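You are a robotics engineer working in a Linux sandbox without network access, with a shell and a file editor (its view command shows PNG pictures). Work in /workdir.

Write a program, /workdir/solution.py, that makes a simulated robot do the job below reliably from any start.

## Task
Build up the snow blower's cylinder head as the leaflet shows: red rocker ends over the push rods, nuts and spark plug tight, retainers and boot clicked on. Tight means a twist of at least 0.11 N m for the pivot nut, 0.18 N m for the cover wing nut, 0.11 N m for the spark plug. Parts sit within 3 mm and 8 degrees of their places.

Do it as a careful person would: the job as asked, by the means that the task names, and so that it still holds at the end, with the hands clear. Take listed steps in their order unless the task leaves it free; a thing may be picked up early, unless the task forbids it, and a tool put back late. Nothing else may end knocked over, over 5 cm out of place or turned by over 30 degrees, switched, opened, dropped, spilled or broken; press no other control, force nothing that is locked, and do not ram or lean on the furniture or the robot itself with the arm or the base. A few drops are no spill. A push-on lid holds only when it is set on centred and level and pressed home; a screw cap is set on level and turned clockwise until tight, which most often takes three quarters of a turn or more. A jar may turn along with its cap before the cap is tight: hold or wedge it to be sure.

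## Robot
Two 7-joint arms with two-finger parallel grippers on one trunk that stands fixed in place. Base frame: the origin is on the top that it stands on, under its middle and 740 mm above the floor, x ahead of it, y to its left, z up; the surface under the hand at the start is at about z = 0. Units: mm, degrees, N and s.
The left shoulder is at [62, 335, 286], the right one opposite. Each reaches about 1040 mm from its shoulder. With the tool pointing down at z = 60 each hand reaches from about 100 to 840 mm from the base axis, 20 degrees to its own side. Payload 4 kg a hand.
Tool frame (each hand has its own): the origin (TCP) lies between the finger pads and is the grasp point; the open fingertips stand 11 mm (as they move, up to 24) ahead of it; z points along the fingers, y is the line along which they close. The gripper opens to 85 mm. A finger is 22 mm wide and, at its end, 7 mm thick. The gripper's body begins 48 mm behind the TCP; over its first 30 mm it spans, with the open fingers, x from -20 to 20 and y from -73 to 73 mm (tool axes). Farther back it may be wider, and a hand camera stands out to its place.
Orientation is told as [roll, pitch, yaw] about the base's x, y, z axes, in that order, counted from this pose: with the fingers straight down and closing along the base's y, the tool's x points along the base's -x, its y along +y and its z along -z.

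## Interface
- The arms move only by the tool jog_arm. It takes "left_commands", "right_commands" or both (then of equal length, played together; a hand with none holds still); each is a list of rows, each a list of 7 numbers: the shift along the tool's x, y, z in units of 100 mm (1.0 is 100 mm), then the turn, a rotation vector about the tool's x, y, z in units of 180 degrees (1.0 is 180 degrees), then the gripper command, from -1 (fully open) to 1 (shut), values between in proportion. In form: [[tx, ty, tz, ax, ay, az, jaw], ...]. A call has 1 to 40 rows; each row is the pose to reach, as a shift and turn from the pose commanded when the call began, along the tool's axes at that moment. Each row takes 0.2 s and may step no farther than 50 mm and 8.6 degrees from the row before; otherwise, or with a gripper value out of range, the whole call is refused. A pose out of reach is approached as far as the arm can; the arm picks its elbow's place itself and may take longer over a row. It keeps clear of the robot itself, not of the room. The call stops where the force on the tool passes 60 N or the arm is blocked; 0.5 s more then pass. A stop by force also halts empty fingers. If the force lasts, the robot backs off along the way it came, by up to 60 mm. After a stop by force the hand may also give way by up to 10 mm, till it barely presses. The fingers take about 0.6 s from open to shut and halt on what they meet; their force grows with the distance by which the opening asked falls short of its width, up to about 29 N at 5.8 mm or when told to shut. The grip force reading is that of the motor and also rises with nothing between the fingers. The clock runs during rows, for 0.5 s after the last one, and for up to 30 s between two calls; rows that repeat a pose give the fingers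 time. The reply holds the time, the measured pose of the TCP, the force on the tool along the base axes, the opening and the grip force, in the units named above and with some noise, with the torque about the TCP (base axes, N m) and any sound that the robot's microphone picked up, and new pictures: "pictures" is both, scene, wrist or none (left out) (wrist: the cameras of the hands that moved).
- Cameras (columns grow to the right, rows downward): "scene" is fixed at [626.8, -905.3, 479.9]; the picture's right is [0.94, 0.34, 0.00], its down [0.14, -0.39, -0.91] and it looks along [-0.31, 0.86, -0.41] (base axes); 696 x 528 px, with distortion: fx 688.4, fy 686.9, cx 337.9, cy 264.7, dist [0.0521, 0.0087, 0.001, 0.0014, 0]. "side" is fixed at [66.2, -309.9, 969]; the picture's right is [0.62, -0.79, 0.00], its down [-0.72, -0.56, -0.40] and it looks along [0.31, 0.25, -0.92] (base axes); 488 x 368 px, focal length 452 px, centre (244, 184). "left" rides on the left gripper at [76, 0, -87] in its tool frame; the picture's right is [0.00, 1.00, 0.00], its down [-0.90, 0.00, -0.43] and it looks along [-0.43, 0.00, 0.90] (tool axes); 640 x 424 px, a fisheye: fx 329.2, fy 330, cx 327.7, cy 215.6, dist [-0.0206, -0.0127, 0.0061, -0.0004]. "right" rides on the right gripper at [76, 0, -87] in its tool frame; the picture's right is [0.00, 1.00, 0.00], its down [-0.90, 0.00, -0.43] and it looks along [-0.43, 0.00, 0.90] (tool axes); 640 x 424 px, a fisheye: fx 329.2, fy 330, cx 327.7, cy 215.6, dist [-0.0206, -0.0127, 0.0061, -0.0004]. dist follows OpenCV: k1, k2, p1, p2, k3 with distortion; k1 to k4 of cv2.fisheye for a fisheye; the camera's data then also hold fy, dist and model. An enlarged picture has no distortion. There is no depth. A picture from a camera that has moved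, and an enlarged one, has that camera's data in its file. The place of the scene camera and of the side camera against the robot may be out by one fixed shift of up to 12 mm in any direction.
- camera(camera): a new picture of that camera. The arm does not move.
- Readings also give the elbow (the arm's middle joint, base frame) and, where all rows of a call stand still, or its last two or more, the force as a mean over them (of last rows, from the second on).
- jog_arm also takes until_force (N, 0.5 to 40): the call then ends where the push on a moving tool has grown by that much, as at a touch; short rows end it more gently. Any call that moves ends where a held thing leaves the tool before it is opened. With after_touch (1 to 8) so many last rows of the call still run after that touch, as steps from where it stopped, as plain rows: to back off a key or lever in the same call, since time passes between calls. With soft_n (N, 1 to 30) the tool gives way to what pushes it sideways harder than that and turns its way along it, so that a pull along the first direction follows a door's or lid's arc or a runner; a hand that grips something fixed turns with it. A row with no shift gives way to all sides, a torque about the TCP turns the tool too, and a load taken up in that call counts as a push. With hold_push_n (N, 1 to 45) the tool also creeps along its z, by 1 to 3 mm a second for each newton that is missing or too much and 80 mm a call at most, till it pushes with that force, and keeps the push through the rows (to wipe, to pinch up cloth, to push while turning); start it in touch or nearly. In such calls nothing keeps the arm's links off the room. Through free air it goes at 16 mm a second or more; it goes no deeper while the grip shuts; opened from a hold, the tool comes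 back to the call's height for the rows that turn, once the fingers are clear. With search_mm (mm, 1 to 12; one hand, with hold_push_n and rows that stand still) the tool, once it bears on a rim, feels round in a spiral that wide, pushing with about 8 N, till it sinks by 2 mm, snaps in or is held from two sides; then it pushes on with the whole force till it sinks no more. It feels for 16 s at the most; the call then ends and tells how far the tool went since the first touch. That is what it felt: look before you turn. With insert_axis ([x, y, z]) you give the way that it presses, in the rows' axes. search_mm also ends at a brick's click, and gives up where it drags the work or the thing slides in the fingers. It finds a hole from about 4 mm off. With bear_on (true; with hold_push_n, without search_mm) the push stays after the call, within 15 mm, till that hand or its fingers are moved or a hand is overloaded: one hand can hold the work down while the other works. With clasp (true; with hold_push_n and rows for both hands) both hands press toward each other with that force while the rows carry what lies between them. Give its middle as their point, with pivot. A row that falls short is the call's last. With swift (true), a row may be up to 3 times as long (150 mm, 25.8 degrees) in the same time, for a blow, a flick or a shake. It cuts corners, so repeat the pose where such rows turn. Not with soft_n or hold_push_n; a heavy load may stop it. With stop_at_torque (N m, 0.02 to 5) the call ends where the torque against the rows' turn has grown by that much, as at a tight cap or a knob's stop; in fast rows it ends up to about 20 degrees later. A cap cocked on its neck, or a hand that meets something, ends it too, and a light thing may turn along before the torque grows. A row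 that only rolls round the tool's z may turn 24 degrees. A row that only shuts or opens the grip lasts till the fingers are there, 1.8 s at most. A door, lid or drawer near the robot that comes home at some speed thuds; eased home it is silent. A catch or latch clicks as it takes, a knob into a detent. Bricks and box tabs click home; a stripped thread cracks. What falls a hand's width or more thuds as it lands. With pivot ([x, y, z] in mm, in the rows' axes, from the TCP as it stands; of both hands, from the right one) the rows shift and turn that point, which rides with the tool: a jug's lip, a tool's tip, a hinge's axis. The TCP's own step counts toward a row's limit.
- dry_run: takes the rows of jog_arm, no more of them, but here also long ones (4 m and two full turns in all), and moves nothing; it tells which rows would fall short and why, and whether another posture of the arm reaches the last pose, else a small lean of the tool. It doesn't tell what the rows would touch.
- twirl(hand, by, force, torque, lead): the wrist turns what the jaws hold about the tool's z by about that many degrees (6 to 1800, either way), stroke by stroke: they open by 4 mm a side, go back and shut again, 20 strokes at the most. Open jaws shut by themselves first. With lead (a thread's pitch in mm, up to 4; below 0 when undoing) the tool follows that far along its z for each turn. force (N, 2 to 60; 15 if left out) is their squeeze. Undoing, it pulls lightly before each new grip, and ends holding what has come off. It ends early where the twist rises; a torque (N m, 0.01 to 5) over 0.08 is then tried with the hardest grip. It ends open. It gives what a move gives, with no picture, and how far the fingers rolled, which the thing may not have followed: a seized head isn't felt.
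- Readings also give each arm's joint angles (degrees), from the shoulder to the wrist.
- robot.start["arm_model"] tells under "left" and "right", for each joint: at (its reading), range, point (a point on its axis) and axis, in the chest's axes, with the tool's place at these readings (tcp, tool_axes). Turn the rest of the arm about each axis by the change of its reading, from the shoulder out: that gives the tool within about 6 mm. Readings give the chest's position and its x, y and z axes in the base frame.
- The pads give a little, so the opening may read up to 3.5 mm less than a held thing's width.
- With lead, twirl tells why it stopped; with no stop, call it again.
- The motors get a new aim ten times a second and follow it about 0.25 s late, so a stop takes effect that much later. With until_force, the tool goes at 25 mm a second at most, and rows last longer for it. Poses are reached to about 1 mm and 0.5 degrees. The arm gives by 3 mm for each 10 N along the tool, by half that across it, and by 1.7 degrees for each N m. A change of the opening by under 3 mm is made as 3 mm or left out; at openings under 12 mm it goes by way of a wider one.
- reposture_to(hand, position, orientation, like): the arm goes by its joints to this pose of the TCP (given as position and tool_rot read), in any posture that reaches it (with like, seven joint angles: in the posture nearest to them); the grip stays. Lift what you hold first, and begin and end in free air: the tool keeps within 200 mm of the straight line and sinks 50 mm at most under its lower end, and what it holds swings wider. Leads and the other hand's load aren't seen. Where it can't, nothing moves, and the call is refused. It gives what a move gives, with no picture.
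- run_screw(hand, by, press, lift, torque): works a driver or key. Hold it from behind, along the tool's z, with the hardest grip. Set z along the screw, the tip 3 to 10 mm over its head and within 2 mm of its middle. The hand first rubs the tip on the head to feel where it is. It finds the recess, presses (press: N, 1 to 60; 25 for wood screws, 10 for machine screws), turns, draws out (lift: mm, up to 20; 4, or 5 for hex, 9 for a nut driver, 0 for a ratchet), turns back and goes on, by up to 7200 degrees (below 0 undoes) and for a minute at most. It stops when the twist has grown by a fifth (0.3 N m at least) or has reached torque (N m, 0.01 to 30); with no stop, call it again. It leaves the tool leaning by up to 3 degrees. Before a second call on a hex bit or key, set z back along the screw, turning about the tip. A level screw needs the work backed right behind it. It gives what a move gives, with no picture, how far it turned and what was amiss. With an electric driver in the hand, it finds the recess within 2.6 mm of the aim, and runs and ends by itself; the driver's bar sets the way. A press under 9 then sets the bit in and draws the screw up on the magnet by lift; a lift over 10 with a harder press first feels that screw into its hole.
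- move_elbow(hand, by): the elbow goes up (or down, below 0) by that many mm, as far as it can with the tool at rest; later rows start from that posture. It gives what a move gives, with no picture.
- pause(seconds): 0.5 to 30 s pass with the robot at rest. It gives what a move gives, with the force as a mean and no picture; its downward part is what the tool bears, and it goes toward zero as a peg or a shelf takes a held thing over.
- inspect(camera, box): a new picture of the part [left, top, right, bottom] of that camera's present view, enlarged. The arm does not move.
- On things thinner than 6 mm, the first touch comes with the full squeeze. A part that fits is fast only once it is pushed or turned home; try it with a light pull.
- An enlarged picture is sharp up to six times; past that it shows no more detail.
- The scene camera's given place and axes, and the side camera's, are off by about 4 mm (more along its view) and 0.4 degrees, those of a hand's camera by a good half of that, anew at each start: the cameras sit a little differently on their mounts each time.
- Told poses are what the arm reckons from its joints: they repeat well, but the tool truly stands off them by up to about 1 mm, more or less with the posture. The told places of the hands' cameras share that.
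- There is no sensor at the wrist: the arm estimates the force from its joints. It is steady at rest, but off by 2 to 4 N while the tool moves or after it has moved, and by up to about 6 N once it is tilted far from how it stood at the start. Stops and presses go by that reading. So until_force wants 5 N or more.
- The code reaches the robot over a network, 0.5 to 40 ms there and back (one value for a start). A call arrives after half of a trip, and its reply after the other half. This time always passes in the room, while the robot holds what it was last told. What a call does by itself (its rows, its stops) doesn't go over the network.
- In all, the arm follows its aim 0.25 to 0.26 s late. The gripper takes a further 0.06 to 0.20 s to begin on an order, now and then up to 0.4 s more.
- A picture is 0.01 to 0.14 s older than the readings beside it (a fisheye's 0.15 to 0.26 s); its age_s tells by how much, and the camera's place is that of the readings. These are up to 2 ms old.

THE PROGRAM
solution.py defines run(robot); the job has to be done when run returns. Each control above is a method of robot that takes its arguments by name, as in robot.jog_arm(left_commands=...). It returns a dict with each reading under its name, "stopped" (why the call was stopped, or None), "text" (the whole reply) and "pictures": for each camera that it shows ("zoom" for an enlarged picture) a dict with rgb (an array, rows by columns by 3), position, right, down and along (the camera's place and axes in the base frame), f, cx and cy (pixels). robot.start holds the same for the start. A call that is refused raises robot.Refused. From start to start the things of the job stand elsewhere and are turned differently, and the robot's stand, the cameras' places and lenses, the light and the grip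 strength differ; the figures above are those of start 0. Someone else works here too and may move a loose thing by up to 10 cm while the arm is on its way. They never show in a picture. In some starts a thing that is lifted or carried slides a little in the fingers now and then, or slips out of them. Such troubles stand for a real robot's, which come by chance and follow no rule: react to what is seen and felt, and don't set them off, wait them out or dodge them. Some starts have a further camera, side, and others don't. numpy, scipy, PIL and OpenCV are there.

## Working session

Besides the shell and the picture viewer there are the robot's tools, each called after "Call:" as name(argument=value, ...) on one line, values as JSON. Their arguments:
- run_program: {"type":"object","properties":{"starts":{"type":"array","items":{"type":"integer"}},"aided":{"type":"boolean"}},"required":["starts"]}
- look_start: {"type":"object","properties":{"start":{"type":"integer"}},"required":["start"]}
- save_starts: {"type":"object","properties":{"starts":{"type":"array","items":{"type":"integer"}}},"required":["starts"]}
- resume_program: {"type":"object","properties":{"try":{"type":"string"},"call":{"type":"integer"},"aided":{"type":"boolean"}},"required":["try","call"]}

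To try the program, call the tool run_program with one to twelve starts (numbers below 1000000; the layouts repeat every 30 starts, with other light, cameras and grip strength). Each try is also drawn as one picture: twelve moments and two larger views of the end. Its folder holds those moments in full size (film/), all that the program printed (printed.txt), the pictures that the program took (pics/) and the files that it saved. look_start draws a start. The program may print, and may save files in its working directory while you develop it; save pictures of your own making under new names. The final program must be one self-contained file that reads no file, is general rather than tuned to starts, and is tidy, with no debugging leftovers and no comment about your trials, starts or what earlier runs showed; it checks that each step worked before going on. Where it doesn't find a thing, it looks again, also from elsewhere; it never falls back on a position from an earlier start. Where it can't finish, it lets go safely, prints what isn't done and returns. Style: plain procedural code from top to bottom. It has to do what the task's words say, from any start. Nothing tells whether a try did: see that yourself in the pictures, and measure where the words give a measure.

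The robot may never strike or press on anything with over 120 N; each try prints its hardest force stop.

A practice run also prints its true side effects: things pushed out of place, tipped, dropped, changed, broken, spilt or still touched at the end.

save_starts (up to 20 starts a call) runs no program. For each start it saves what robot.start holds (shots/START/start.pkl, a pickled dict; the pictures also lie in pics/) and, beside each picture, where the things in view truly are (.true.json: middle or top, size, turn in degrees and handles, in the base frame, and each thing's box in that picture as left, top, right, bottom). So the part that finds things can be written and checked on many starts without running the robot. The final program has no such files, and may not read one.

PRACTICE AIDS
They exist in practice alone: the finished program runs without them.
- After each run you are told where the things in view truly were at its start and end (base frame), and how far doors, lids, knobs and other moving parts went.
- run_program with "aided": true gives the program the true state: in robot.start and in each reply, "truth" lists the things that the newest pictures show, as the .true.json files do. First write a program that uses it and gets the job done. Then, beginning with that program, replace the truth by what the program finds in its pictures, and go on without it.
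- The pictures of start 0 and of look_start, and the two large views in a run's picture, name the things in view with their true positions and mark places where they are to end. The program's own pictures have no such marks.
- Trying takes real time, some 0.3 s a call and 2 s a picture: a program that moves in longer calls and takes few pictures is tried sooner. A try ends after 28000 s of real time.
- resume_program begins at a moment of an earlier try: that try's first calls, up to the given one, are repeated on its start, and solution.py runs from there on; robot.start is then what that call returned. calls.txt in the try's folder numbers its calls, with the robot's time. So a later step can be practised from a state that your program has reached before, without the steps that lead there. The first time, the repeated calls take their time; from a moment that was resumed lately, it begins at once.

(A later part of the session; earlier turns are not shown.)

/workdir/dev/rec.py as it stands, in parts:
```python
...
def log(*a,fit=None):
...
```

```bash
cd /workdir; cat src/55_finding.py; sed -n 1,400p src/57_survey.py | head -c 15000
```

```text
# --------------------------------------------------------------------------------------
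# Finding parts by their colours and silhouettes
# --------------------------------------------------------------------------------------

WOODEN = ("small board", "large board")


def soft_step(x):
    return 0.5 + 0.5 * np.tanh(x)


def balanced(view, gain):
    """Brightness, redness and yellowness of each pixel once the camera's colour cast is taken out."""
    red, green, blue = np.log(view["smooth"] * np.float32(gain) + 3).transpose(2, 0, 1)
    return np.exp(green), 100 * (red - green), 100 * (green - blue)


def colour_maps(view):
    """How well each pixel goes with each colour of the parts, from 0 to 1."""
    if "maps" not in view:
        light, redness, yellowness = balanced(view, state["gain"][view["hand"]])
        grey = soft_step((31 - redness - yellowness) / 9)
        gold = soft_step((yellowness - 0.5 * redness - 50) / 8) * soft_step((light - 40) / 12) * soft_step((60 - redness) / 8)
        orange = soft_step((redness - 0.6 * yellowness - 19) / 4) * soft_step((light * np.exp(redness / 100) - 70) / 15)
        foreign = np.maximum(grey, np.maximum(gold, orange))
        view["maps"] = {"dark": np.maximum(grey * soft_step((125 - light) / 35), 0.7 * soft_step((24 - light) / 6)),
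                        "steel": (0.5 + 0.5 * grey * np.tanh((light - 50) / 20)) * (1 - gold),
                        "white": np.sqrt(grey) * soft_step((light - 110) / 30), "gold": gold, "orange": orange,
                        "red": orange * soft_step((redness - yellowness - 45) / 15), "grey": grey,
                        "board": np.maximum(soft_step((redness - 25) / 3) * (1 - orange), 0.5 * orange),
                        "foreign": foreign, "wood": 1 - foreign}
    return view["maps"]


def paint(canvas, points, value):
    if len(points) > 2:
        cv2.fillConvexPoly(canvas, cv2.convexHull(np.int32(np.clip(points, -3e4, 3e4) * 8 + 0.5)), value, shift=3)


def silhouette(view, solids, T, canvas=None):
    canvas = np.zeros(view["rgb"].shape[:2], np.uint8) if canvas is None else canvas
    for body in solids:
        points = apply(T, body["corners"])
        if apply(inv(view["pose"]), points)[:, 2].min() < 20:
            points = apply(T, np.linspace(body["edges"][:, 0], body["edges"][:, 1], 30).reshape(-1, 3))
            points = points[apply(inv(view["pose"]), points)[:, 2] > 20]
        paint(canvas, pixels(view, points), 1)
    return canvas


def unclaimed(view, but=()):
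    """The pixels that neither the fingers nor any known thing account for."""
    canvas = silhouette(view, finger_solids(view["gap"], view["gap"]), view["tool"])
    for name, thing in things.items():
        if name not in but and name not in WOODEN:
            silhouette(view, SHAPES[thing["kind"]]["solids"], thing["pose"], canvas)
    return 1 - cv2.dilate(canvas, np.ones((5, 5), np.uint8)).astype(np.float32)


def sampled(picture, view, points):
    return cv2.remap(picture, pixels(view, points).astype(np.float32), None, cv2.INTER_LINEAR)


def level_grid(centre, radius, step, height=0.0):
    steps = np.arange(-radius, radius + 1, float(step))
    return np.dstack([*np.meshgrid(centre[0] + steps, centre[1] + steps), np.full((len(steps),) * 2, float(height))])


def find_sites(views, masks, centre, radius, colour="foreign", heights=(5, 17)):
    """Places round the centre where something unknown lies, as (middle, half width)."""
    ground = level_grid(centre, radius, 2)
    found = np.zeros(ground.shape[:2], bool)
    for height in heights:
        seen = sum(sampled(mask, view, ground + Z * height) for view, mask in zip(views, masks))
        coloured = sum(sampled(colour_maps(view)[colour] * mask, view, ground + Z * height) for view, mask in zip(views, masks))
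        found |= coloured > 0.55 * seen + 0.15
    on_leaflet = apply(inv(things["leaflet"]["pose"]), ground)
    found &= (on_leaflet[..., 1] < -6) | (np.abs(on_leaflet[..., 0]) > 240)
    found = cv2.morphologyEx(found.astype(np.uint8), cv2.MORPH_CLOSE, np.ones((3, 3), np.uint8))
    stats = cv2.connectedComponentsWithStats(found)[2][1:]
    return [(ground[y, x] + (w - 1, h - 1, 12), float(max(w, h)))
            for x, y, w, h, area in sorted(stats, key=lambda row: -row[4]) if area >= 22 and max(w, h) < 110]


def attitudes(kind):
    """The ways in which a part of this kind may be turned."""
    ups, yaw_step, yaw_span = RESTS[kind]
    round_part = kind in ("spring", "retainer", "nut", "rod", "boot", "plug")
    return np.array([turn(Z * yaw) @ turn_between(unit(up), Z) for up in ups
                     for yaw in range(0, 1 if round_part and abs(up[2]) > 0.99 else yaw_span, yaw_step)])


def leaning(tilts, azimuths=(0,)):
    return [turn(Z * azimuth) @ turn(Y * tilt) @ Z for tilt in tilts for azimuth in (azimuths if tilt % 180 else (0,))]


RESTS = {"spring": (leaning((0, 30, 60, 90)), 20, 360), "retainer": (leaning((0, 25, 45, 65, 90)), 20, 360),
         "nut": (leaning((0, 30, 60, 90)), 20, 360), "rod": (leaning((0, 78, 90)), 6, 360),
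         "boot": (leaning((0, 70, 90, 110, 180)), 12, 360), "plug": (leaning((0, 64, 77, 90, 103, 116)), 10, 360),
         "rocker": ([turn(Y * roll) @ turn(X * pitch) @ Z for roll in (0, 90, 180, 270) for pitch in (-16, 0, 16)]
                    + leaning((35,), (0, 180)), 10, 360),
         "wing nut": (leaning((0, 25, 50, 80, 110, 145, 180), range(0, 180, 45)), 20, 360),
         "cover": (leaning((0,)), 6, 180)}


def silhouette_search(kind, site, views, masks, levels=(0, 6, 12)):
    """The poses at the site at which the part's silhouette goes best with the views, with their scores."""
    form, turns, (middle, extent) = SHAPES[kind], attitudes(kind), site
    scale = max(1.2, form["radius"] / 18)
    half, spread = int(form["radius"] / scale) + 4, max(8.0, extent - form["radius"] / 2)
    colours = sorted({body["colour"] for body in form["solids"]})
    lifts = -(form["corners"] @ turns[:, 2].T).min(axis=0)
    steps = np.arange(-spread, spread + 0.1, max(scale, spread / 14))
    grid = np.stack(np.meshgrid(steps, steps, np.array(levels, float)), axis=-1).reshape(-1, 3)
    places = middle * (1, 1, 0) + grid + lifts[:, None, None] * Z
    centre = places.mean(axis=(0, 1))
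    total = np.zeros(places.shape[:2])
    for view, mask in zip(views, masks):
        sight = unit(centre - eye_of(view))
        axes = turn_between(Z, sight)[:, :2]
        distance = norm(centre - eye_of(view))

        def flattened(points):
            return points @ axes / scale / (1 + points @ sight / distance)[..., None]

        offsets = flattened(places - centre)
        wide = int(np.abs(offsets).max()) + 1
        lattice = np.arange(-wide - half, wide + half + 1) * scale
        plane = centre + np.dstack(np.meshgrid(lattice, lattice)) @ axes.T
        crop = np.stack([sampled((2 * colour_maps(view)[colour] - 1) * mask, view, plane) for colour in colours + ["wood"]])
        patches = np.lib.stride_tricks.sliding_window_view(crop, (len(crop), 2 * half + 1, 2 * half + 1))
        templates = np.zeros((len(turns), *patches.shape[-3:]), np.float32)
        for template, R in zip(templates, turns):
            labels = np.zeros(template.shape[1:], np.uint8)
            for body in sorted(form["solids"], key=lambda body: -body["middle"] @ R.T @ sight):
                paint(labels, 0.94 * flattened(body["corners"] @ R.T) + half, 1 + colours.index(body["colour"]))
            template[:-1] = (labels == np.arange(1, len(crop))[:, None, None]) * (0.6 / np.count_nonzero(labels))
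            rim = (cv2.dilate(labels, np.ones((5, 5), np.uint8)) > 0) & (labels == 0)
            template[-1] = rim * (0.4 / rim.sum())
        scores = templates.reshape(len(turns), -1) @ patches.reshape((2 * wide + 1) ** 2, -1).T
        total += np.take_along_axis(scores, (np.round(offsets) + wide).astype(int) @ (1, 2 * wide + 1), axis=1) / len(views)
    return [(total[i].max(), pose(turns[i], places[i, total[i].argmax()])) for i in np.argsort(-total.max(axis=1))]


def silhouette_match(kind, T, views, masks):
    """How well the colours in and round the part's silhouette go with it, from -1 to 1."""
    sums, weights = np.zeros(2), np.zeros(2)
    for view, mask in zip(views, masks):
        maps = colour_maps(view)
        solids = sorted(SHAPES[kind]["solids"], key=lambda body: -norm(apply(T, body["middle"]) - eye_of(view)))
        labels = np.zeros(mask.shape, np.uint8)
        for i, body in enumerate(solids):
            paint(labels, pixels(view, apply(T, body["corners"])), i + 1)
        per_mm = view["f"] / norm(T[:3, 3] - eye_of(view))
        rim = (cv2.dilate(labels, np.ones((int(3 * per_mm) * 2 + 1,) * 2, np.uint8)) > 0) & (labels == 0)
        for part, region, colour in [(0, labels == i + 1, body["colour"]) for i, body in enumerate(solids)] + [(1, rim, "wood")]:
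            weight = (4 if colour == "red" else 1) / per_mm ** 2
            sums[part] += weight * (2 * maps[colour][region] - 1) @ mask[region]
            weights[part] += weight * (0.15 + 0.85 * mask[region]).sum()
    return float(sums / (weights + 5) @ (0.6, 0.4))


def same_attitude(kind, A, B):
    if kind in ("rocker", "wing nut", "cover"):
        twins = (B,) if kind == "rocker" else (B, B @ upright(0, 0, 0, 180))
        return min(norm(step_between(A, twin)[3:]) for twin in twins) < 24
    apart = angle(A[:3, 2], B[:3, 2])
    return (apart if kind in ("boot", "plug") else min(apart, 180 - apart)) < 24


def bulky(but=()):
    return [(SHAPES[thing["kind"]]["solids"], thing["pose"]) for name, thing in things.items()
            if name not in but and thing["kind"] in ("head", "cover", "trunk", "leaflet")]


def lowest(kind, T):
    return float(apply(T, SHAPES[kind]["corners"])[:, 2].min())


def laid_flat(kind, T):
    """The nearest pose in which the part rests flat on the bench or a board, if there is one close by."""
    up = T[2, :3]
    rests = {"rocker": (Z, X, -X), "plug": (Z,), "wing nut": (Z, -Z), "cover": (Z,)}.get(kind, (Z, -Z, unit(up * (1, 1, 0))))
    rest = max(rests, key=lambda rest: rest @ up)
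    if angle(rest, up) > 16:
        return None
    flat = pose(T[:3, :3] @ turn_between(rest, up), T[:3, 3])
    level = min((0, 11.8), key=lambda level: abs(level - lowest(kind, flat)))
    return shifted(flat, Z * (level - lowest(kind, flat))) if abs(level - lowest(kind, flat)) < 6.5 else None


def fitted(kind, T, views, masks, covers):
    """The pose refined on the edges, and how sure it is that the part lies there, from about 0 to 1."""
    form = SHAPES[kind]
    per_mm = min(view["f"] / norm(T[:3, 3] - eye_of(view)) for view in views)
    reaches = [max(3, int(mm * per_mm)) for mm in ((12, 6, 3, 2) if kind == "cover" else (4, 2, 0.8))]
    poses = [(0, refine(form, T, views, firmness_of((4, 4, 4, 12, 12, 12)), reaches, covers))]
    for flat in filter(lambda flat: flat is not None, (laid_flat(kind, T), laid_flat(kind, poses[0][1]))):
        poses.append((0.05, refine(form, flat, views, firmness_of((4, 4, 0.4, 0.1, 0.1, 12)), reaches, covers)))
    return max([(0.5 * silhouette_match(kind, T, views, masks) + 0.6 * edge_match(form, T, views, covers, max(1.0, 0.25 * per_mm))
                 + bonus + 0.05 * min(0.0, lowest(kind, T) + 1.5), T) for bonus, T in poses], key=lambda fit: fit[0])


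def look_alikes(kind, T):
    """Other poses in which the part would look much the same."""
    if kind == "rocker":
        core = pose(None, -Z)
        return [T @ core @ pose(turn(Z * yaw) @ turn(Y * roll)) @ inv(core) for yaw in (0, 180) for roll in (0, 90, 180, 270)][1:]
    if kind == "rod" and abs(T[2, 2]) < 0.7:
        return [T @ pose(None, slide * Z) for slide in (-18, -9, -4, 4, 9, 18)]
    if kind == "plug":
        return [T @ upright(0, 0, 0, spin) for spin in (-20, 20)]
    return [T @ FLIP] if kind in ("boot", "wing nut") else []


def best_fit(kind, starts, views, masks, covers):
    """The best of the fits from these poses and from their winner's look-alikes, as (sureness, pose)."""
    best = max([fitted(kind, T, views, masks, covers) for T in starts], key=lambda fit: fit[0])
    others = [fitted(kind, T, views, masks, covers) for T in look_alikes(kind, best[1])] if best[0] > 0.4 else []
    log("alike", kind, np.round([best[0]] + [fit[0] for fit in others], 2))
    return max([best, *others], key=lambda fit: fit[0])


def showing(point, views, masks, share=0.5):
    """The views in which nothing known hides the point, and their masks."""
    clear = [i for i, (view, mask) in enumerate(zip(views, masks)) if sampled(mask, view, point + PROBES[None]).mean() > share]
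    return [views[i] for i in clear], [masks[i] for i in clear]


def identify(site, kinds, views, masks, but=(), tries=4):
    """For each likely kind, the best fit at the site as (sureness, kind, pose)."""
    views, masks = showing(site[0], views, masks)
    ranked = {kind: silhouette_search(kind, site, views, masks) for kind in kinds
              if views and SHAPES[kind]["radius"] < 2.3 * site[1] + 8}
    least = max([0.1] + [poses[0][0] - 0.25 for poses in ranked.values()])
    results = []
    for kind, poses in ranked.items():
        starts = []
        for score, T in poses:
            if score > least and len(starts) < tries and not any(same_attitude(kind, T, start) for start in starts):
                starts.append(T)
        starts += [T for score, T in poses if score > least and T[2, 2] > 0.999 and not any(T is start for start in starts)][:1]
        if starts:
            sureness, T = best_fit(kind, starts, views, masks, bulky(but))
            results.append((sureness, kind, T))
    return sorted(results, key=lambda result: -result[0])


# --------------------------------------------------------------------------------------
# Locating the head, the boards and the leaflet
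# --------------------------------------------------------------------------------------

BENCH_COLOUR, DECK_COLOUR = np.array([177.0, 150.0, 110.6]), np.array([155.0, 155.0, 155.0])


def colour_gain(views, grid, colour):
    """The factors that give the surface under this grid its known colour."""
    seen = np.concatenate([sampled(view["smooth"], view, grid).reshape(-1, 3) for view in views])
    return colour / np.median(seen[(seen.max(axis=1) < 245) & (seen.max(axis=1) > 5)], axis=0)


def find_rectangle(views, colour, size, grid, allowed, yaws=range(0, 180, 3)):
    """The pose on the grid at which a rectangle of this colour stands out best from what is round it."""
    masks = [unclaimed(view, [name for name in things if things[name]["kind"] not in ("trunk", "arm base")]) for view in views]
    seen = sum(sampled(mask, view, grid) for view, mask in zip(views, masks))
    picture = sum(sampled((2 * colour_maps(view)[colour] - 1) * mask, view, grid) for view, mask in zip(views, masks))
    picture /= np.maximum(seen, 1)
    step = grid[0, 1, 0] - grid[0, 0, 0]
    offsets = level_grid((0, 0), step * int((norm(size) / 2 + 25) / step), step)
    best = (-np.inf, None)
    for yaw in yaws:
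        beyond = (np.abs(offsets @ turn(Z * yaw))[..., :2] - np.array(size) / 2).max(axis=2)
        within, round_it = (beyond < 0) & (beyond > -35), (beyond > 0) & (beyond < 18)
        kernel = np.float32(within / within.sum() - round_it / round_it.sum())
        scores = np.where(allowed, cv2.filter2D(picture, -1, kernel, borderType=cv2.BORDER_CONSTANT), -np.inf)
        if scores.max() > best[0]:
            best = (scores.max(), upright(*grid.reshape(-1, 3)[scores.argmax(), :2], 0, yaw))
    return best[1]


def fit_level(kind, starts, views, covers=(), reaches=(14, 8, 4, 3)):
    """The best fit of a thing that stands on the bench, from these starting poses, as (edge match, pose)."""
    poses = [levelled(refine(SHAPES[kind], T, views, firmness_of((12, 12, 0.03, 0.01, 0.01, 6)), reaches, covers))
             for T in starts]
    return max([(edge_match(SHAPES[kind], T, views, covers), T) for T in poses], key=lambda fit: fit[0])


def head_guesses(views, colour, centre, radius):
    grid = level_grid(centre, radius + 130, 4, DECK)
    T = find_rectangle(views, colour, (168, 118), grid, np.linalg.norm(grid[..., :2] - centre[:2], axis=2) < radius)
    return [T, T @ upright(0, 0, 0, 180)]


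def find_head(views, centre, radius):
    return fit_level("head", head_guesses(views, "grey", centre, radius), views)


def find_furnishings(views):
    """Locates the head, the boards to its left and right and the leaflet behind them. Tells whether all were seen."""
    state["gain"] = {views[0]["hand"]: colour_gain(views, level_grid((330, -120), 230, 8), BENCH_COLOUR)}
    head_match, head = find_head(views, np.array([330.0, -170.0, 0]), 330)
    grid = level_grid(head[:3, 3], 540, 4, 12)
    away = grid - head[:3, 3]
    beside = (np.linalg.norm(away, axis=2) > 150) & (np.linalg.norm(away, axis=2) < 390)
    boards = [find_rectangle(views, "board", size, grid, beside & (side * away @ unit([-0.4, 1, 0]) > 110))
              for size, side in (((200, 170), 1), ((220, 170), -1))]
    row = np.degrees(np.arctan2(*(boards[1] - boards[0])[1::-1, 3]))
    matches = [head_match]
    for name, T in zip(WOODEN, boards):
        match, T = fit_level(name, [T @ upright(0, 0, 0, 90 * round(wrap(row - yaw_of(T)) / 90))], views,
                             [(SHAPES["head"]["solids"], head)])
        things[name] = {"kind": name, "pose": T}
        matches.append(match)
    things["head"] = {"kind": "head", "pose": head}
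    state["bench"] = bench = upright(*things["small board"]["pose"][:2, 3], 0, yaw_of(things["small board"]["pose"]))
    grid = level_grid(apply(bench, (380, 190, 0)), 400, 4)
    T = find_rectangle(views, "foreign", (430, 40), grid, np.abs(apply(inv(bench), grid)[..., :2] - (380, 175)).max(axis=2) < 70,
                       yaw_of(bench) + np.arange(-20, 21, 2))
    match, T = fit_level("leaflet", [T @ pose(None, (x, -20, 0)) for x in (-20, 0, 20)], views)
    things["leaflet"] = {"kind": "leaflet", "pose": T}
    log("furnishings", np.round(matches + [match], 2))
    return min(matches) > 0.2


def move_head(T):
    for thing in things.values():
        if "seat" in thing:
            thing["pose"] = T @ inv(things["head"]["pose"]) @ thing["pose"]
    things["head"]["pose"] = T


def on_head(T):
    return inv(things["head"]["pose"]) @ T


def fit_head(guesses, views, covers=()):
    """The best fit of the head near these guesses, as (edge match, pose). The parts on it hide some of it."""
    fitted_parts = [(SHAPES[thing["kind"]]["solids"], on_head(thing["pose"])) for thing in things.values() if "seat" in thing]
    starts = [shifted(T, (x, y, 0)) for T in guesses for x in (0, -8, 8) for y in (0, -8, 8)]
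    return max([fit_level("head", [T], views, [*covers, *[(solids, T @ P) for solids, P in fitted_parts]], (16, 12, 6, 3))
                for T in starts], key=lambda fit: fit[0])


def find_head_again(hand):
    """Looks for the head round where it stood: from several sides, or from where the hand is if that holds a part."""
    head = things["head"]["pose"]
    target = head[:3, 3] + 50 * Z
    views = [snap(hand, target, 220)] if state["held"][hand] else look_at(hand, target, 220, 400, 3, list(things))
    if views:
        match, T = fit_head([head, *head_guesses(views, "foreign", head[:3, 3], 130)], views)
        log("head again", round(match, 2), step_between(head, T), fit=("head", T, views, ()))
        if match > 0.25:
            move_head(T)
            state["lost"].pop("head", None)


def calibrate_on_head(hand):
    """Finds the colour cast and the mounting error of this hand's camera from views of the head."""
    activate(hand)
    state["gain"].setdefault(hand, state["gain"]["right"])
    for _ in range(3):
        middle = things["head"]["pose"][:3, 3]
        views = look_at(hand, middle + 60 * Z, 115, 280, 4, ["head"])
        if not views:
            return
        before, state["gain"][hand] = state["gain"][hand], colour_gain(views, level_grid(middle, 45, 3, DECK), DECK_COLOUR)
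        match, T = find_head(views, middle, 110)
        if match > 0.25 and norm(T[:3, 3] - middle) < 30:
            T = calibrate(hand, T, views)
            log("calibrated", hand, len(views), round(match, 2), state["mount"][hand], step_between(things["head"]["pose"], T), fit=("head", T, [aligned(view) for view in views], ()))
            return move_head(T)
        state["gain"][hand] = before
        find_head_again(hand)
    raise Trouble("the cylinder head was not found again from close by")


def survey_bench():
    """Finds the furnishings from high over the bench and sets up both hand cameras."""
    for x, aside, z in ((330, 0, 490), (280, 70, 520), (370, 120, 500)):
        lookout = pose(turn(Z * 215) @ turn(Y * -6) @ DOWN, (x, min(-250, tool_pose("left")[1, 3] - 300) - aside, z))
        follow("right", sweep("right", tool_pose("right"), lookout) + [lookout] * 2)
        if find_furnishings([snap("right", np.array([*p, 0.0]), 420) for p in ((230, 50), (380, -190), (500, -420))]):
            break
    else:
        raise Trouble("the cylinder head and the parts boards were not found")
    park("right")
    behind = apply(inv(state["bench"]), tool_pose("left")[:3, 3])[1]
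    glide("left", shifted(tool_pose("left"), -state["bench"][:3, 1] * max(0, behind - 120)))
    for hand in HANDS:
        calibrate_on_head(hand)


# --------------------------------------------------------------------------------------
# Keeping track of the loose parts
# --------------------------------------------------------------------------------------

COUNTS = {"spring": 2, "retainer": 2, "rod": 2, "rocker": 2, "nut": 2, "plug": 1, "cover": 1, "wing nut": 1, "boot": 1}
SURE = 0.58     # from this sureness on, a fit is taken to be a part


def loose_parts(kinds=tuple(COUNTS)):
    return [name for name, thing in things.items() if thing["kind"] in kinds and "seat" not in thing]


def seated_at(place):
    return next((name for name, thing in things.items() if "seat" in thing and norm(thing["seat"] - place) < 0.1), None)


def missing_kinds():
    kinds = [thing["kind"] for thing in things.values()]
    return [kind for kind in COUNTS if kinds.count(kind) < COUNTS[kind]]


def is_plausible(kind, T):
    """Whether the part could lie there: not in another part or the leaflet, nor where close looks have twice denied it."""
    x, y, _ = apply(inv(things["leaflet"]["pose"]), T[:3, 3])
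    return ((abs(x) > 216 or y < -3) and all(norm(things[name]["pose"][:3, 3] - T[:3, 3]) > 9 for name in loose_parts())
            and sum(denied == kind and norm(place - T[:3, 3]) < 30 for denied, place in state["mistaken"]) < 2)


def add_part(kind, T):
    """Notes a part that was missing. Tells whether it did."""
    if kind not in missing_kinds() or not is_plausible(kind, T):
        return False
    name = next(name for name in (kind + " 1", kind + " 2") if name not in things)
    things[name] = {"kind": kind, "pose": T @ FLIP if kind == "retainer" and T[2, 2] < 0 else T, "failed": []}
    if kind not in missing_kinds():
        state["lost"].pop(kind, None)
    log("found", name, T[:3, 3], T[:3, 2])
    return True


def forget(name, last_seen):
    log("forget", name, last_seen)
    state["lost"][things.pop(name)["kind"]] = last_seen * (1, 1, 0)


def forget_vanished(views):
    for name in loose_parts():
        kind, T = things[name]["kind"], things[name]["pose"]
        clear, masks = showing(T[:3, 3], views, [unclaimed(view, [name]) for view in views], 0.99)
        if clear and kind != "rod" and fitted(kind, T, clear, masks, bulky([name]))[0] < 0.42:
            forget(name, T[:3, 3])


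def note_rods_in_holders(views):
    for x in (-80, 80) if "rod" in missing_kinds() else ():
        T = things["small board"]["pose"] @ pose(None, (x, 60, 45))
        covers = bulky() + [(SHAPES["small board"]["solids"], things["small board"]["pose"])]
        T = refine(SHAPES["rod"], T, views, firmness_of((1.5, 1.5, 0.4, 1, 1, 1)), (5, 3), covers)
        log("rod in holder", round(edge_match(SHAPES["rod"], T, views, covers), 2))
        if edge_match(SHAPES["rod"], T, views, covers) > 0.5:
            add_part("rod", T)


def note_parts(views, centre, radius):
    """Brings what is known about the loose parts round the centre up to date."""
    forget_vanished(views)
    note_rods_in_holders(views)
    masks = [unclaimed(view) for view in views]
    for middle, extent in find_sites(views, masks, centre, radius + 40, "orange", (45,)) if "cover" in missing_kinds() else ():
        for sureness, kind, T in identify((middle + 30 * Z, extent), ["cover"], views, masks):
            if sureness > SURE - 0.08:
                add_part(kind, T)
    tried = []
    while True:
        masks = [unclaimed(view) for view in views]
        fits = []
        for site in find_sites(views, masks, centre, radius):
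            if site[1] < 70 and not any(norm(site[0] - middle) < 2.5 and abs(site[1] - extent) < 2.5 for middle, extent in tried):
                kinds = [kind for kind in missing_kinds() if kind != "cover"]
                found = [(sureness + 0.25 * min(1, SHAPES[kind]["radius"] / site[1]), kind, T)
                         for sureness, kind, T in identify(site, kinds, views, masks, tries=2)
                         if sureness > SURE and is_plausible(kind, T)]
                log("site", site[0][:2], site[1], [(round(fit[0], 2), fit[1]) for fit in found])
                if found:
                    fits.append(max(found, key=lambda fit: fit[0]))
                else:
                    tried.append(site)
        if not [add_part(kind, T) for _, kind, T in sorted(fits, key=lambda fit: -fit[0])].count(True):
            return


def search_round(hand, centre, radius, count=2):
    """Looks for parts round the centre, from other sides than before."""
    earlier = state.setdefault("searched from", {}).setdefault((*np.round(centre[:2] / 60), radius), [])
    views = look_at(hand, centre + 10 * Z, radius + 25, 150 + 1.5 * radius, count, loose_parts(["cover"]), earlier)
    earlier += [eye_of(view) for view in views]
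    for board in WOODEN:
        if views and norm(things[board]["pose"][:3, 3] - centre) < 120:
            match, T = fit_level(board, [things[board]["pose"]], views, bulky())
            log("board", round(match, 2), step_between(things[board]["pose"], T), fit=(board, T, views, bulky()))
            if match > 0.3:
                things[board]["pose"] = T
    if views:
        note_parts(views, centre, radius)


def direction_bins(across):
    return np.round(np.arctan2(across[:, 1], across[:, 0]) / np.pi * 8).astype(int) % 8


def stray_edges(view, known):
    """For eight directions, how near each pixel lies to such an edge that the known (shape, pose) pairs don't account for."""
    dx, dy = [cv2.Sobel(np.log(view["smooth"] + 20), -1, *order, scale=0.25) for order in ((1, 0), (0, 1))]
    slopes = [np.linalg.norm(dx * np.cos(a) + dy * np.sin(a), axis=2) for a in np.arange(8) * np.pi / 8]
    slopes = np.float32([np.maximum(0, slopes[i] - 1.5 * slopes[i - 4]) for i in range(8)])
    maps = slopes ** 2 / (slopes ** 2 + 0.12 ** 2)
    for form, T in known:
        edges = edge_evidence(form, T, view, 1, [(other_form["solids"], P) for other_form, P in known if P is not T])
        for (u, v), i in zip(pixels(view, edges["points"]).round().astype(int).tolist(), direction_bins(edges["across"])):
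            for j in (i - 1, i, i - 7):
                cv2.circle(maps[j], (u, v), 5, 0, -1)
    maps = np.array([cv2.GaussianBlur(cv2.dilate(layer, np.ones((7, 7), np.uint8)), (0, 0), 2) for layer in maps])
    return maps - 0.7 * np.array([cv2.blur(layer, (41, 41)) for layer in maps])


def resting_places(kind, R, cloud):
    """Where on the deck's cloud of points a part that is turned by R (in the head's axes) comes to rest, in steps of 3 mm."""
    tops = np.zeros((101, 101))
    np.maximum.at(tops, tuple(np.round(cloud[:, :2] / 3).astype(int).T + 50), cloud[:, 2])
    points = SHAPES[kind]["cloud"] @ R.T
    points = points[np.argsort(points[:, 2])]
    cells, lowest_in_cell = np.unique(np.round(0.8 * points[:, :2] / 3).astype(int), axis=0, return_index=True)
    heights = np.max([tops[22 + i:79 + i, 31 + j:70 + j] - z for (i, j), z in zip(cells, points[lowest_in_cell, 2])], axis=0)
    return np.dstack([*np.mgrid[-84:85:3, -57:58:3], heights]).reshape(-1, 3)


def poses_on_head(kind, views, known):
    """The poses on the head at which a part's outline meets the most stray edges, the best first."""
    head, form = things["head"]["pose"], SHAPES[kind]
    cloud = np.concatenate([apply(on_head(T), other_form["cloud"
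```

```bash
cd /workdir; sed -n 1,400p src/57_survey.py | tail -c +15001
```

```text
]) for other_form, T in known])
    maps, found = [stray_edges(view, known) for view in views], []
    for R in attitudes(kind):
        places, T = apply(head, resting_places(kind, R, cloud)), head @ pose(R, DECK * Z)
        scores = np.zeros(len(places))
        for view, layers in zip(views, maps):
            edges = edge_evidence(form, T, view, 1)
            some = slice(None, None, len(edges["points"]) // 40 + 1)
            u, v = np.clip(pixels(view, places[:, None] + edges["points"][some] - T[:3, 3]).round().astype(int),
                           0, np.array(layers.shape[:0:-1]) - 1).transpose(2, 0, 1)
            scores += layers[direction_bins(edges["across"][some]), v, u].mean(axis=1)
        found.append((scores.max(), pose(T, places[scores.argmax()])))
    return [T for _, T in sorted(found, key=lambda entry: -entry[0])]


def fit_among(kind, T, views, covers):
    """The pose refined on the edges, and the share of its whole outline, hidden or not, that the views confirm."""
    match, T = close_fit(kind, [T], views, firmness_of((3, 3, 3, 10, 10, 10)), covers)
    shown, whole = [sum(len(outline(SHAPES[kind], T, view, hiding)) for view in views) for hiding in (covers, ())]
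    return match * shown / (whole + 1), T


def note_parts_on_head(views, kinds):
    """Notes missing parts that have dropped on the head, where colours tell too little."""
    known = [(SHAPES[thing["kind"]], thing["pose"]) for name, thing in things.items() if name == "head" or "seat" in thing]
    covers = [(form["solids"], T) for form, T in known]
    found = []
    for kind in set(kinds) & set(missing_kinds()) - {"cover"}:
        seats = [things["head"]["pose"] @ pose(None, place) for step, place in STEPS if step == kind and not seated_at(place)]
        fits = [fit_among(kind, T, views, covers) for T in poses_on_head(kind, views, known)[:16] + seats]
        fits += [fit_among(kind, T, views, covers) for T in look_alikes(kind, max(fits, key=lambda fit: fit[0])[1])]
        found += [(match, kind, T) for match, T in fits if match > 0.4]
        log("on head", kind, np.round([fit[0] for fit in fits], 2), fit=(kind, max(fits, key=lambda fit: fit[0])[1], views, covers))
    any(add_part(kind, T) for _, kind, T in sorted(found, key=lambda fit: -fit[0]))


def search_head(kinds):
    middle = things["head"]["pose"][:3, 3]
    activate(hand_for(middle))
    views = look_at(state["hand"], middle + 60 * Z, 115, 280, 3, list(things), state.get("head seen from", ()))
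    state["head seen from"] = [eye_of(view) for view in views[:1]]
    if views:
        match, T = fit_head([things["head"]["pose"]], views)
        if match > 0.25:
            move_head(T)
            note_parts_on_head(views, kinds)


def hand_for(point):
    """The hand that has the best view of the point, the one at work if it will do."""
    def sides(hand):
        return sum(reach_margin(hand, rolled(hand, point + 110 * Z + 45 * turn(Z * yaw) @ X, -Z, 0)) > 6
                   for yaw in range(0, 360, 45))

    hand = state["hand"]
    return hand if sides(hand) >= min(6, sides(other(hand))) else other(hand)


def search_for(kinds):
    """Looks over the bench, ever wider and with both hands, until no part of these kinds is missing."""
    zones = [(things[name]["pose"][:3, 3], 190) for name in (*WOODEN, "head")]
    outskirts = [(apply(state["bench"], (x, y, 0)), 190) for x, y in ((240, -200), (520, -170), (0, -200), (650, 30),
                                                                      (-170, 30), (40, 170))]
    clues = [(state["lost"][kind], 130) for kind in kinds if kind in state["lost"]]
    for hand, places in (("right", clues + zones), ("right", clues + zones[:2]), ("left", clues + zones[::2]),
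                         ("right", outskirts + zones)):
        for centre, radius in places:
            if set(kinds) & set(missing_kinds()):
                activate(hand_for(centre) if radius < 190 else hand)
                search_round(state["hand"], centre, radius)
        if not set(kinds) & set(missing_kinds()):
            return
        if clues or len(places) > 3:
            search_head(kinds)
    state["mistaken"] = []
```

```bash
cd /workdir; export OMP_NUM_THREADS=1; cat dev/allmock.sh; cat dev/showmock.sh; (P=2 nohup dev/allmock.sh 17 19 22 18 6 > tmp/mock_recheck.txt 2>&1 &) ; grep -n "in hand" runs/030_start*/log.txt | awk '{print}' | wc -l
```

```text
#!/bin/bash
cd /workdir/dev; export OMP_NUM_THREADS=1; mkdir -p ../tmp/mock
for k in ${@:-$(seq 0 29)}; do echo $k; done | xargs -P${P:-2} -I{} sh -c 'timeout 500 python3 -u mock.py worlds/{} > ../tmp/mock/{}.txt 2>&1 || echo "{} TIMEOUT" >> ../tmp/mock/{}.txt'
#!/bin/bash
cd /workdir/tmp/mock; for k in ${@:-$(seq 0 29)}; do [ -f $k.txt ] && cat $k.txt; done | sed -E 's/ (spr|ret|rod|roc|nut|plu|cov|win|boo) ([rl])1 / \2 /g; s/ (spr|ret|rod|roc|nut|plu|cov|win|boo) ([rl])1 / \2 /g' | cut -c1-330
218
```

```bash
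cd /workdir; cat > tmp/inhand.py <<'E'
import glob,re,sys
for f in sorted(glob.glob('runs/0[23]*_start*/log.txt')):
    if f[5:8]<'020': continue
    step=None;last=None
    for l in open(f):
        if l.startswith('=====STEP'): step=l.split()[1:3]
        m=re.search(r'inspect -> (v\d+)',l)
        if m: last=m.group(1)
        if l.startswith('in hand'):
            v=[float(x) for x in re.findall(r'-?\d+\.?\d*(?:e-?\d+)?',l)]
            if max(abs(x) for x in v[1:4])>1.5 or abs(v[5])>3 or (step and step[1]=='rod' and len(sys.argv)>1): print(f[5:-8],step,last,v)
E
python3 tmp/inhand.py | grep rod; echo; python3 tmp/inhand.py | grep -v rod | head -60
```

```text
030_start163 ['4', 'rod'] v095 [0.57, -8.26, 0.9, 1.62, -0.4, -11.97, -0.12]
030_start163 ['4', 'rod'] v097 [0.59, -7.2, 0.08, 0.4, -0.12, -9.93, -0.19]
030_start171 ['4', 'rod'] v060 [0.54, -3.77, 0.63, 2.96, 0.67, 3.43, -0.46]

022_start32 ['0', 'spring'] v023 [0.7, -1.47, 0.33, 1.55, 0.28, -2.02, 0.2]
022_start32 ['13', 'boot'] v172 [0.38, -1.27, 0.07, 4.46, 0.21, 2.95, 0.38]
022_start37 ['1', 'spring'] v032 [0.6, -2.01, 0.03, 0.99, -0.09, -2.77, 0.0]
022_start37 ['8', 'nut'] v092 [0.67, -2.37, 0.15, 5.62, -0.32, 0.88, 0.01]
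022_start39 ['0', 'spring'] v020 [0.73, -1.61, 0.0, 1.05, 0.29, -1.07, 0.23]
022_start39 ['6', 'rocker'] v072 [0.67, -1.5, 0.27, 1.54, 0.54, -0.53, -0.32]
022_start39 ['9', 'nut'] v111 [0.69, -1.71, -0.1, 0.64, -0.05, -0.51, -0.0]
022_start39 ['13', 'boot'] v174 [0.35, -2.88, 0.23, 2.29, 0.04, 9.66, -0.88]
022_start39 ['13', 'boot'] v178 [0.4, -3.09, -0.39, 3.71, -0.01, 12.48, 0.19]
022_start44 ['0', 'spring'] v019 [0.65, -1.03, 0.21, 0.71, -0.21, -4.25, -0.07]
022_start44 ['0', 'spring'] v024 [0.66, -1.51, -0.0, 1.55, 0.2, -1.11, 0.0]
022_start44 ['1', 'spring'] v032 [0.68, -1.91, -0.05, 1.47, 0.05, -0.48, 0.03]
022_start47 ['0', 'spring'] v019 [0.61, -1.01, 0.18, 1.52, 0.02, 1.5, -0.23]
022_start47 ['0', 'spring'] v024 [0.69, -1.82, 0.13, 1.49, 0.1, -1.59, 0.29]
022_start47 ['1', 'spring'] v032 [0.78, -1.93, 0.08, 1.75, 0.11, -1.25, 0.1]
022_start47 ['10', 'plug'] v129 [0.61, -0.64, 0.11, 1.52, -0.77, -0.32, 0.99]
022_start49 ['3', 'retainer'] v045 [0.66, 0.37, -0.03, -1.67, 0.52, 0.56, -1.83]
022_start54 ['0', 'spring'] v020 [0.66, -1.24, 0.09, 1.55, -0.37, -1.27, 0.04]
022_start54 ['1', 'spring'] v027 [0.66, -1.32, 0.28, 0.83, -0.08, -4.35, 0.02]
022_start54 ['9', 'nut'] v109 [0.71, -2.04, 0.2, 1.42, 0.02, -0.24, 0.78]
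022_start55 ['1', 'spring'] v028 [0.62, -1.68, 0.18, 0.97, -0.13, -2.1, 0.15]
022_start55 ['3', 'retainer'] v045 [0.71, 0.38, 0.07, -1.76, 0.05, 0.19, -1.03]
022_start55 ['6', 'rocker'] v076 [0.66, -0.72, -0.14, 1.72, 0.47, -0.07, -0.11]
022_start55 ['7', 'rocker'] v084 [0.67, -0.97, -0.39, 2.16, 0.55, 1.76, -0.09]
022_start55 ['9', 'nut'] v110 [0.67, -0.32, -0.19, 1.61, -0.24, -0.64, 0.07]
022_start55 ['11', 'cover'] v150 [0.67, -0.23, 0.32, 3.23, -0.01, -0.28, -0.51]
022_start59 ['0', 'spring'] v020 [0.68, -1.39, 0.12, 1.88, 0.05, -1.99, 0.44]
022_start59 ['1', 'spring'] v028 [0.73, -1.42, 0.16, 1.59, -0.39, -1.32, -0.12]
023_start61 ['0', 'spring'] v020 [0.64, -1.79, -0.25, 1.97, -0.02, -2.15, 0.23]
023_start65 ['1', 'spring'] v032 [0.65, -1.46, 0.04, 1.71, 0.08, -1.98, 0.01]
023_start67 ['6', 'rocker'] v076 [0.67, -0.42, -0.74, 2.07, -0.46, -0.54, 0.72]
023_start70 ['9', 'nut'] v124 [0.68, -0.79, -0.15, 1.9, 0.03, -0.38, -0.09]
023_start70 ['12', 'wing'] v169 [0.57, -3.56, -0.18, 2.68, -0.23, -1.34, -0.42]
023_start72 ['1', 'spring'] v028 [0.7, -1.64, 0.28, 1.63, 0.11, -0.92, -0.05]
023_start79 ['0', 'spring'] v020 [0.62, -0.63, -0.13, 0.5, -0.31, -3.1, -0.1]
023_start79 ['6', 'rocker'] v098 [0.62, -1.57, 0.09, -0.19, 0.7, -0.33, -0.56]
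023_start79 ['9', 'nut'] v139 [0.66, -0.65, -0.16, 1.65, 0.01, -0.86, -0.01]
023_start79 ['10', 'plug'] v159 [0.47, 0.09, -0.02, 1.87, 0.59, -0.29, -2.18]
023_start81 ['1', 'spring'] v028 [0.64, -1.57, -0.17, 1.58, 0.16, -1.04, 0.19]
023_start83 ['2', 'retainer'] v035 [0.7, 1.19, -0.04, -1.89, -0.4, 0.33, 1.69]
023_start86 ['0', 'spring'] v020 [0.7, -2.81, -0.16, 3.17, -0.8, 0.23, -0.16]
023_start86 ['3', 'retainer'] v067 [0.6, 1.55, -0.11, -2.35, -0.04, -0.45, 0.73]
023_start88 ['3', 'retainer'] v059 [0.67, 1.89, 0.25, 0.29, -0.19, -0.85, 0.44]
023_start88 ['9', 'nut'] v155 [0.64, -1.53, 0.29, 1.18, -0.11, -2.0, -0.75]
024_start112 None v041 [0.63, -1.72, 0.18, 0.66, 0.25, 3.13, -0.57]
024_start112 None v046 [0.66, -1.46, -0.02, 1.52, -0.63, -1.61, -0.56]
024_start119 None v020 [0.68, -1.64, 0.14, 1.61, -0.05, -1.56, -0.14]
025_start121 ['0', 'spring'] v020 [0.6, -0.87, -0.09, 0.86, -0.08, -3.41, 0.14]
025_start121 ['7', 'rocker'] v098 [0.59, -0.46, -0.51, 2.51, -0.63, 3.19, 0.47]
025_start121 ['12', 'wing'] v176 [0.76, 0.09, 0.26, 1.79, -0.94, -0.23, 0.45]
025_start121 ['13', 'boot'] v191 [0.38, 0.52, 0.03, 1.84, 0.13, 12.5, 0.78]
025_start125 ['1', 'spring'] v032 [0.67, -1.63, 0.06, 2.66, 0.26, -0.31, 0.16]
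025_start126 ['2', 'retainer'] v044 [0.71, 0.9, 0.21, -1.64, -0.0, 0.38, 0.01]
025_start126 ['9', 'nut'] v120 [0.83, 0.39, 0.37, 1.52, 0.09, 10.81, 0.37]
025_start127 ['6', 'rocker'] v076 [0.63, -1.72, -0.48, 1.26, -0.13, -0.44, 0.08]
025_start127 ['10', 'plug'] v127 [0.54, 0.26, 0.04, 1.6, 0.2, 0.15, 0.33]
025_start131 ['0', 'spring'] v020 [0.68, -0.38, 0.35, 0.74, 0.97, -10.0, 0.18]
025_start132 ['1', 'spring'] v028 [0.7, -2.29, 0.1, 0.54, 0.1, -1.34, 0.09]
025_start132 ['11', 'cover'] v159 [0.61, -1.3, 0.33, 3.03, -0.61, -1.79, -0.03]
025_start132 ['13', 'boot'] v182 [0.31, -1.82, -0.1, 0.1, -0.27, -0.67, -1.43]
```

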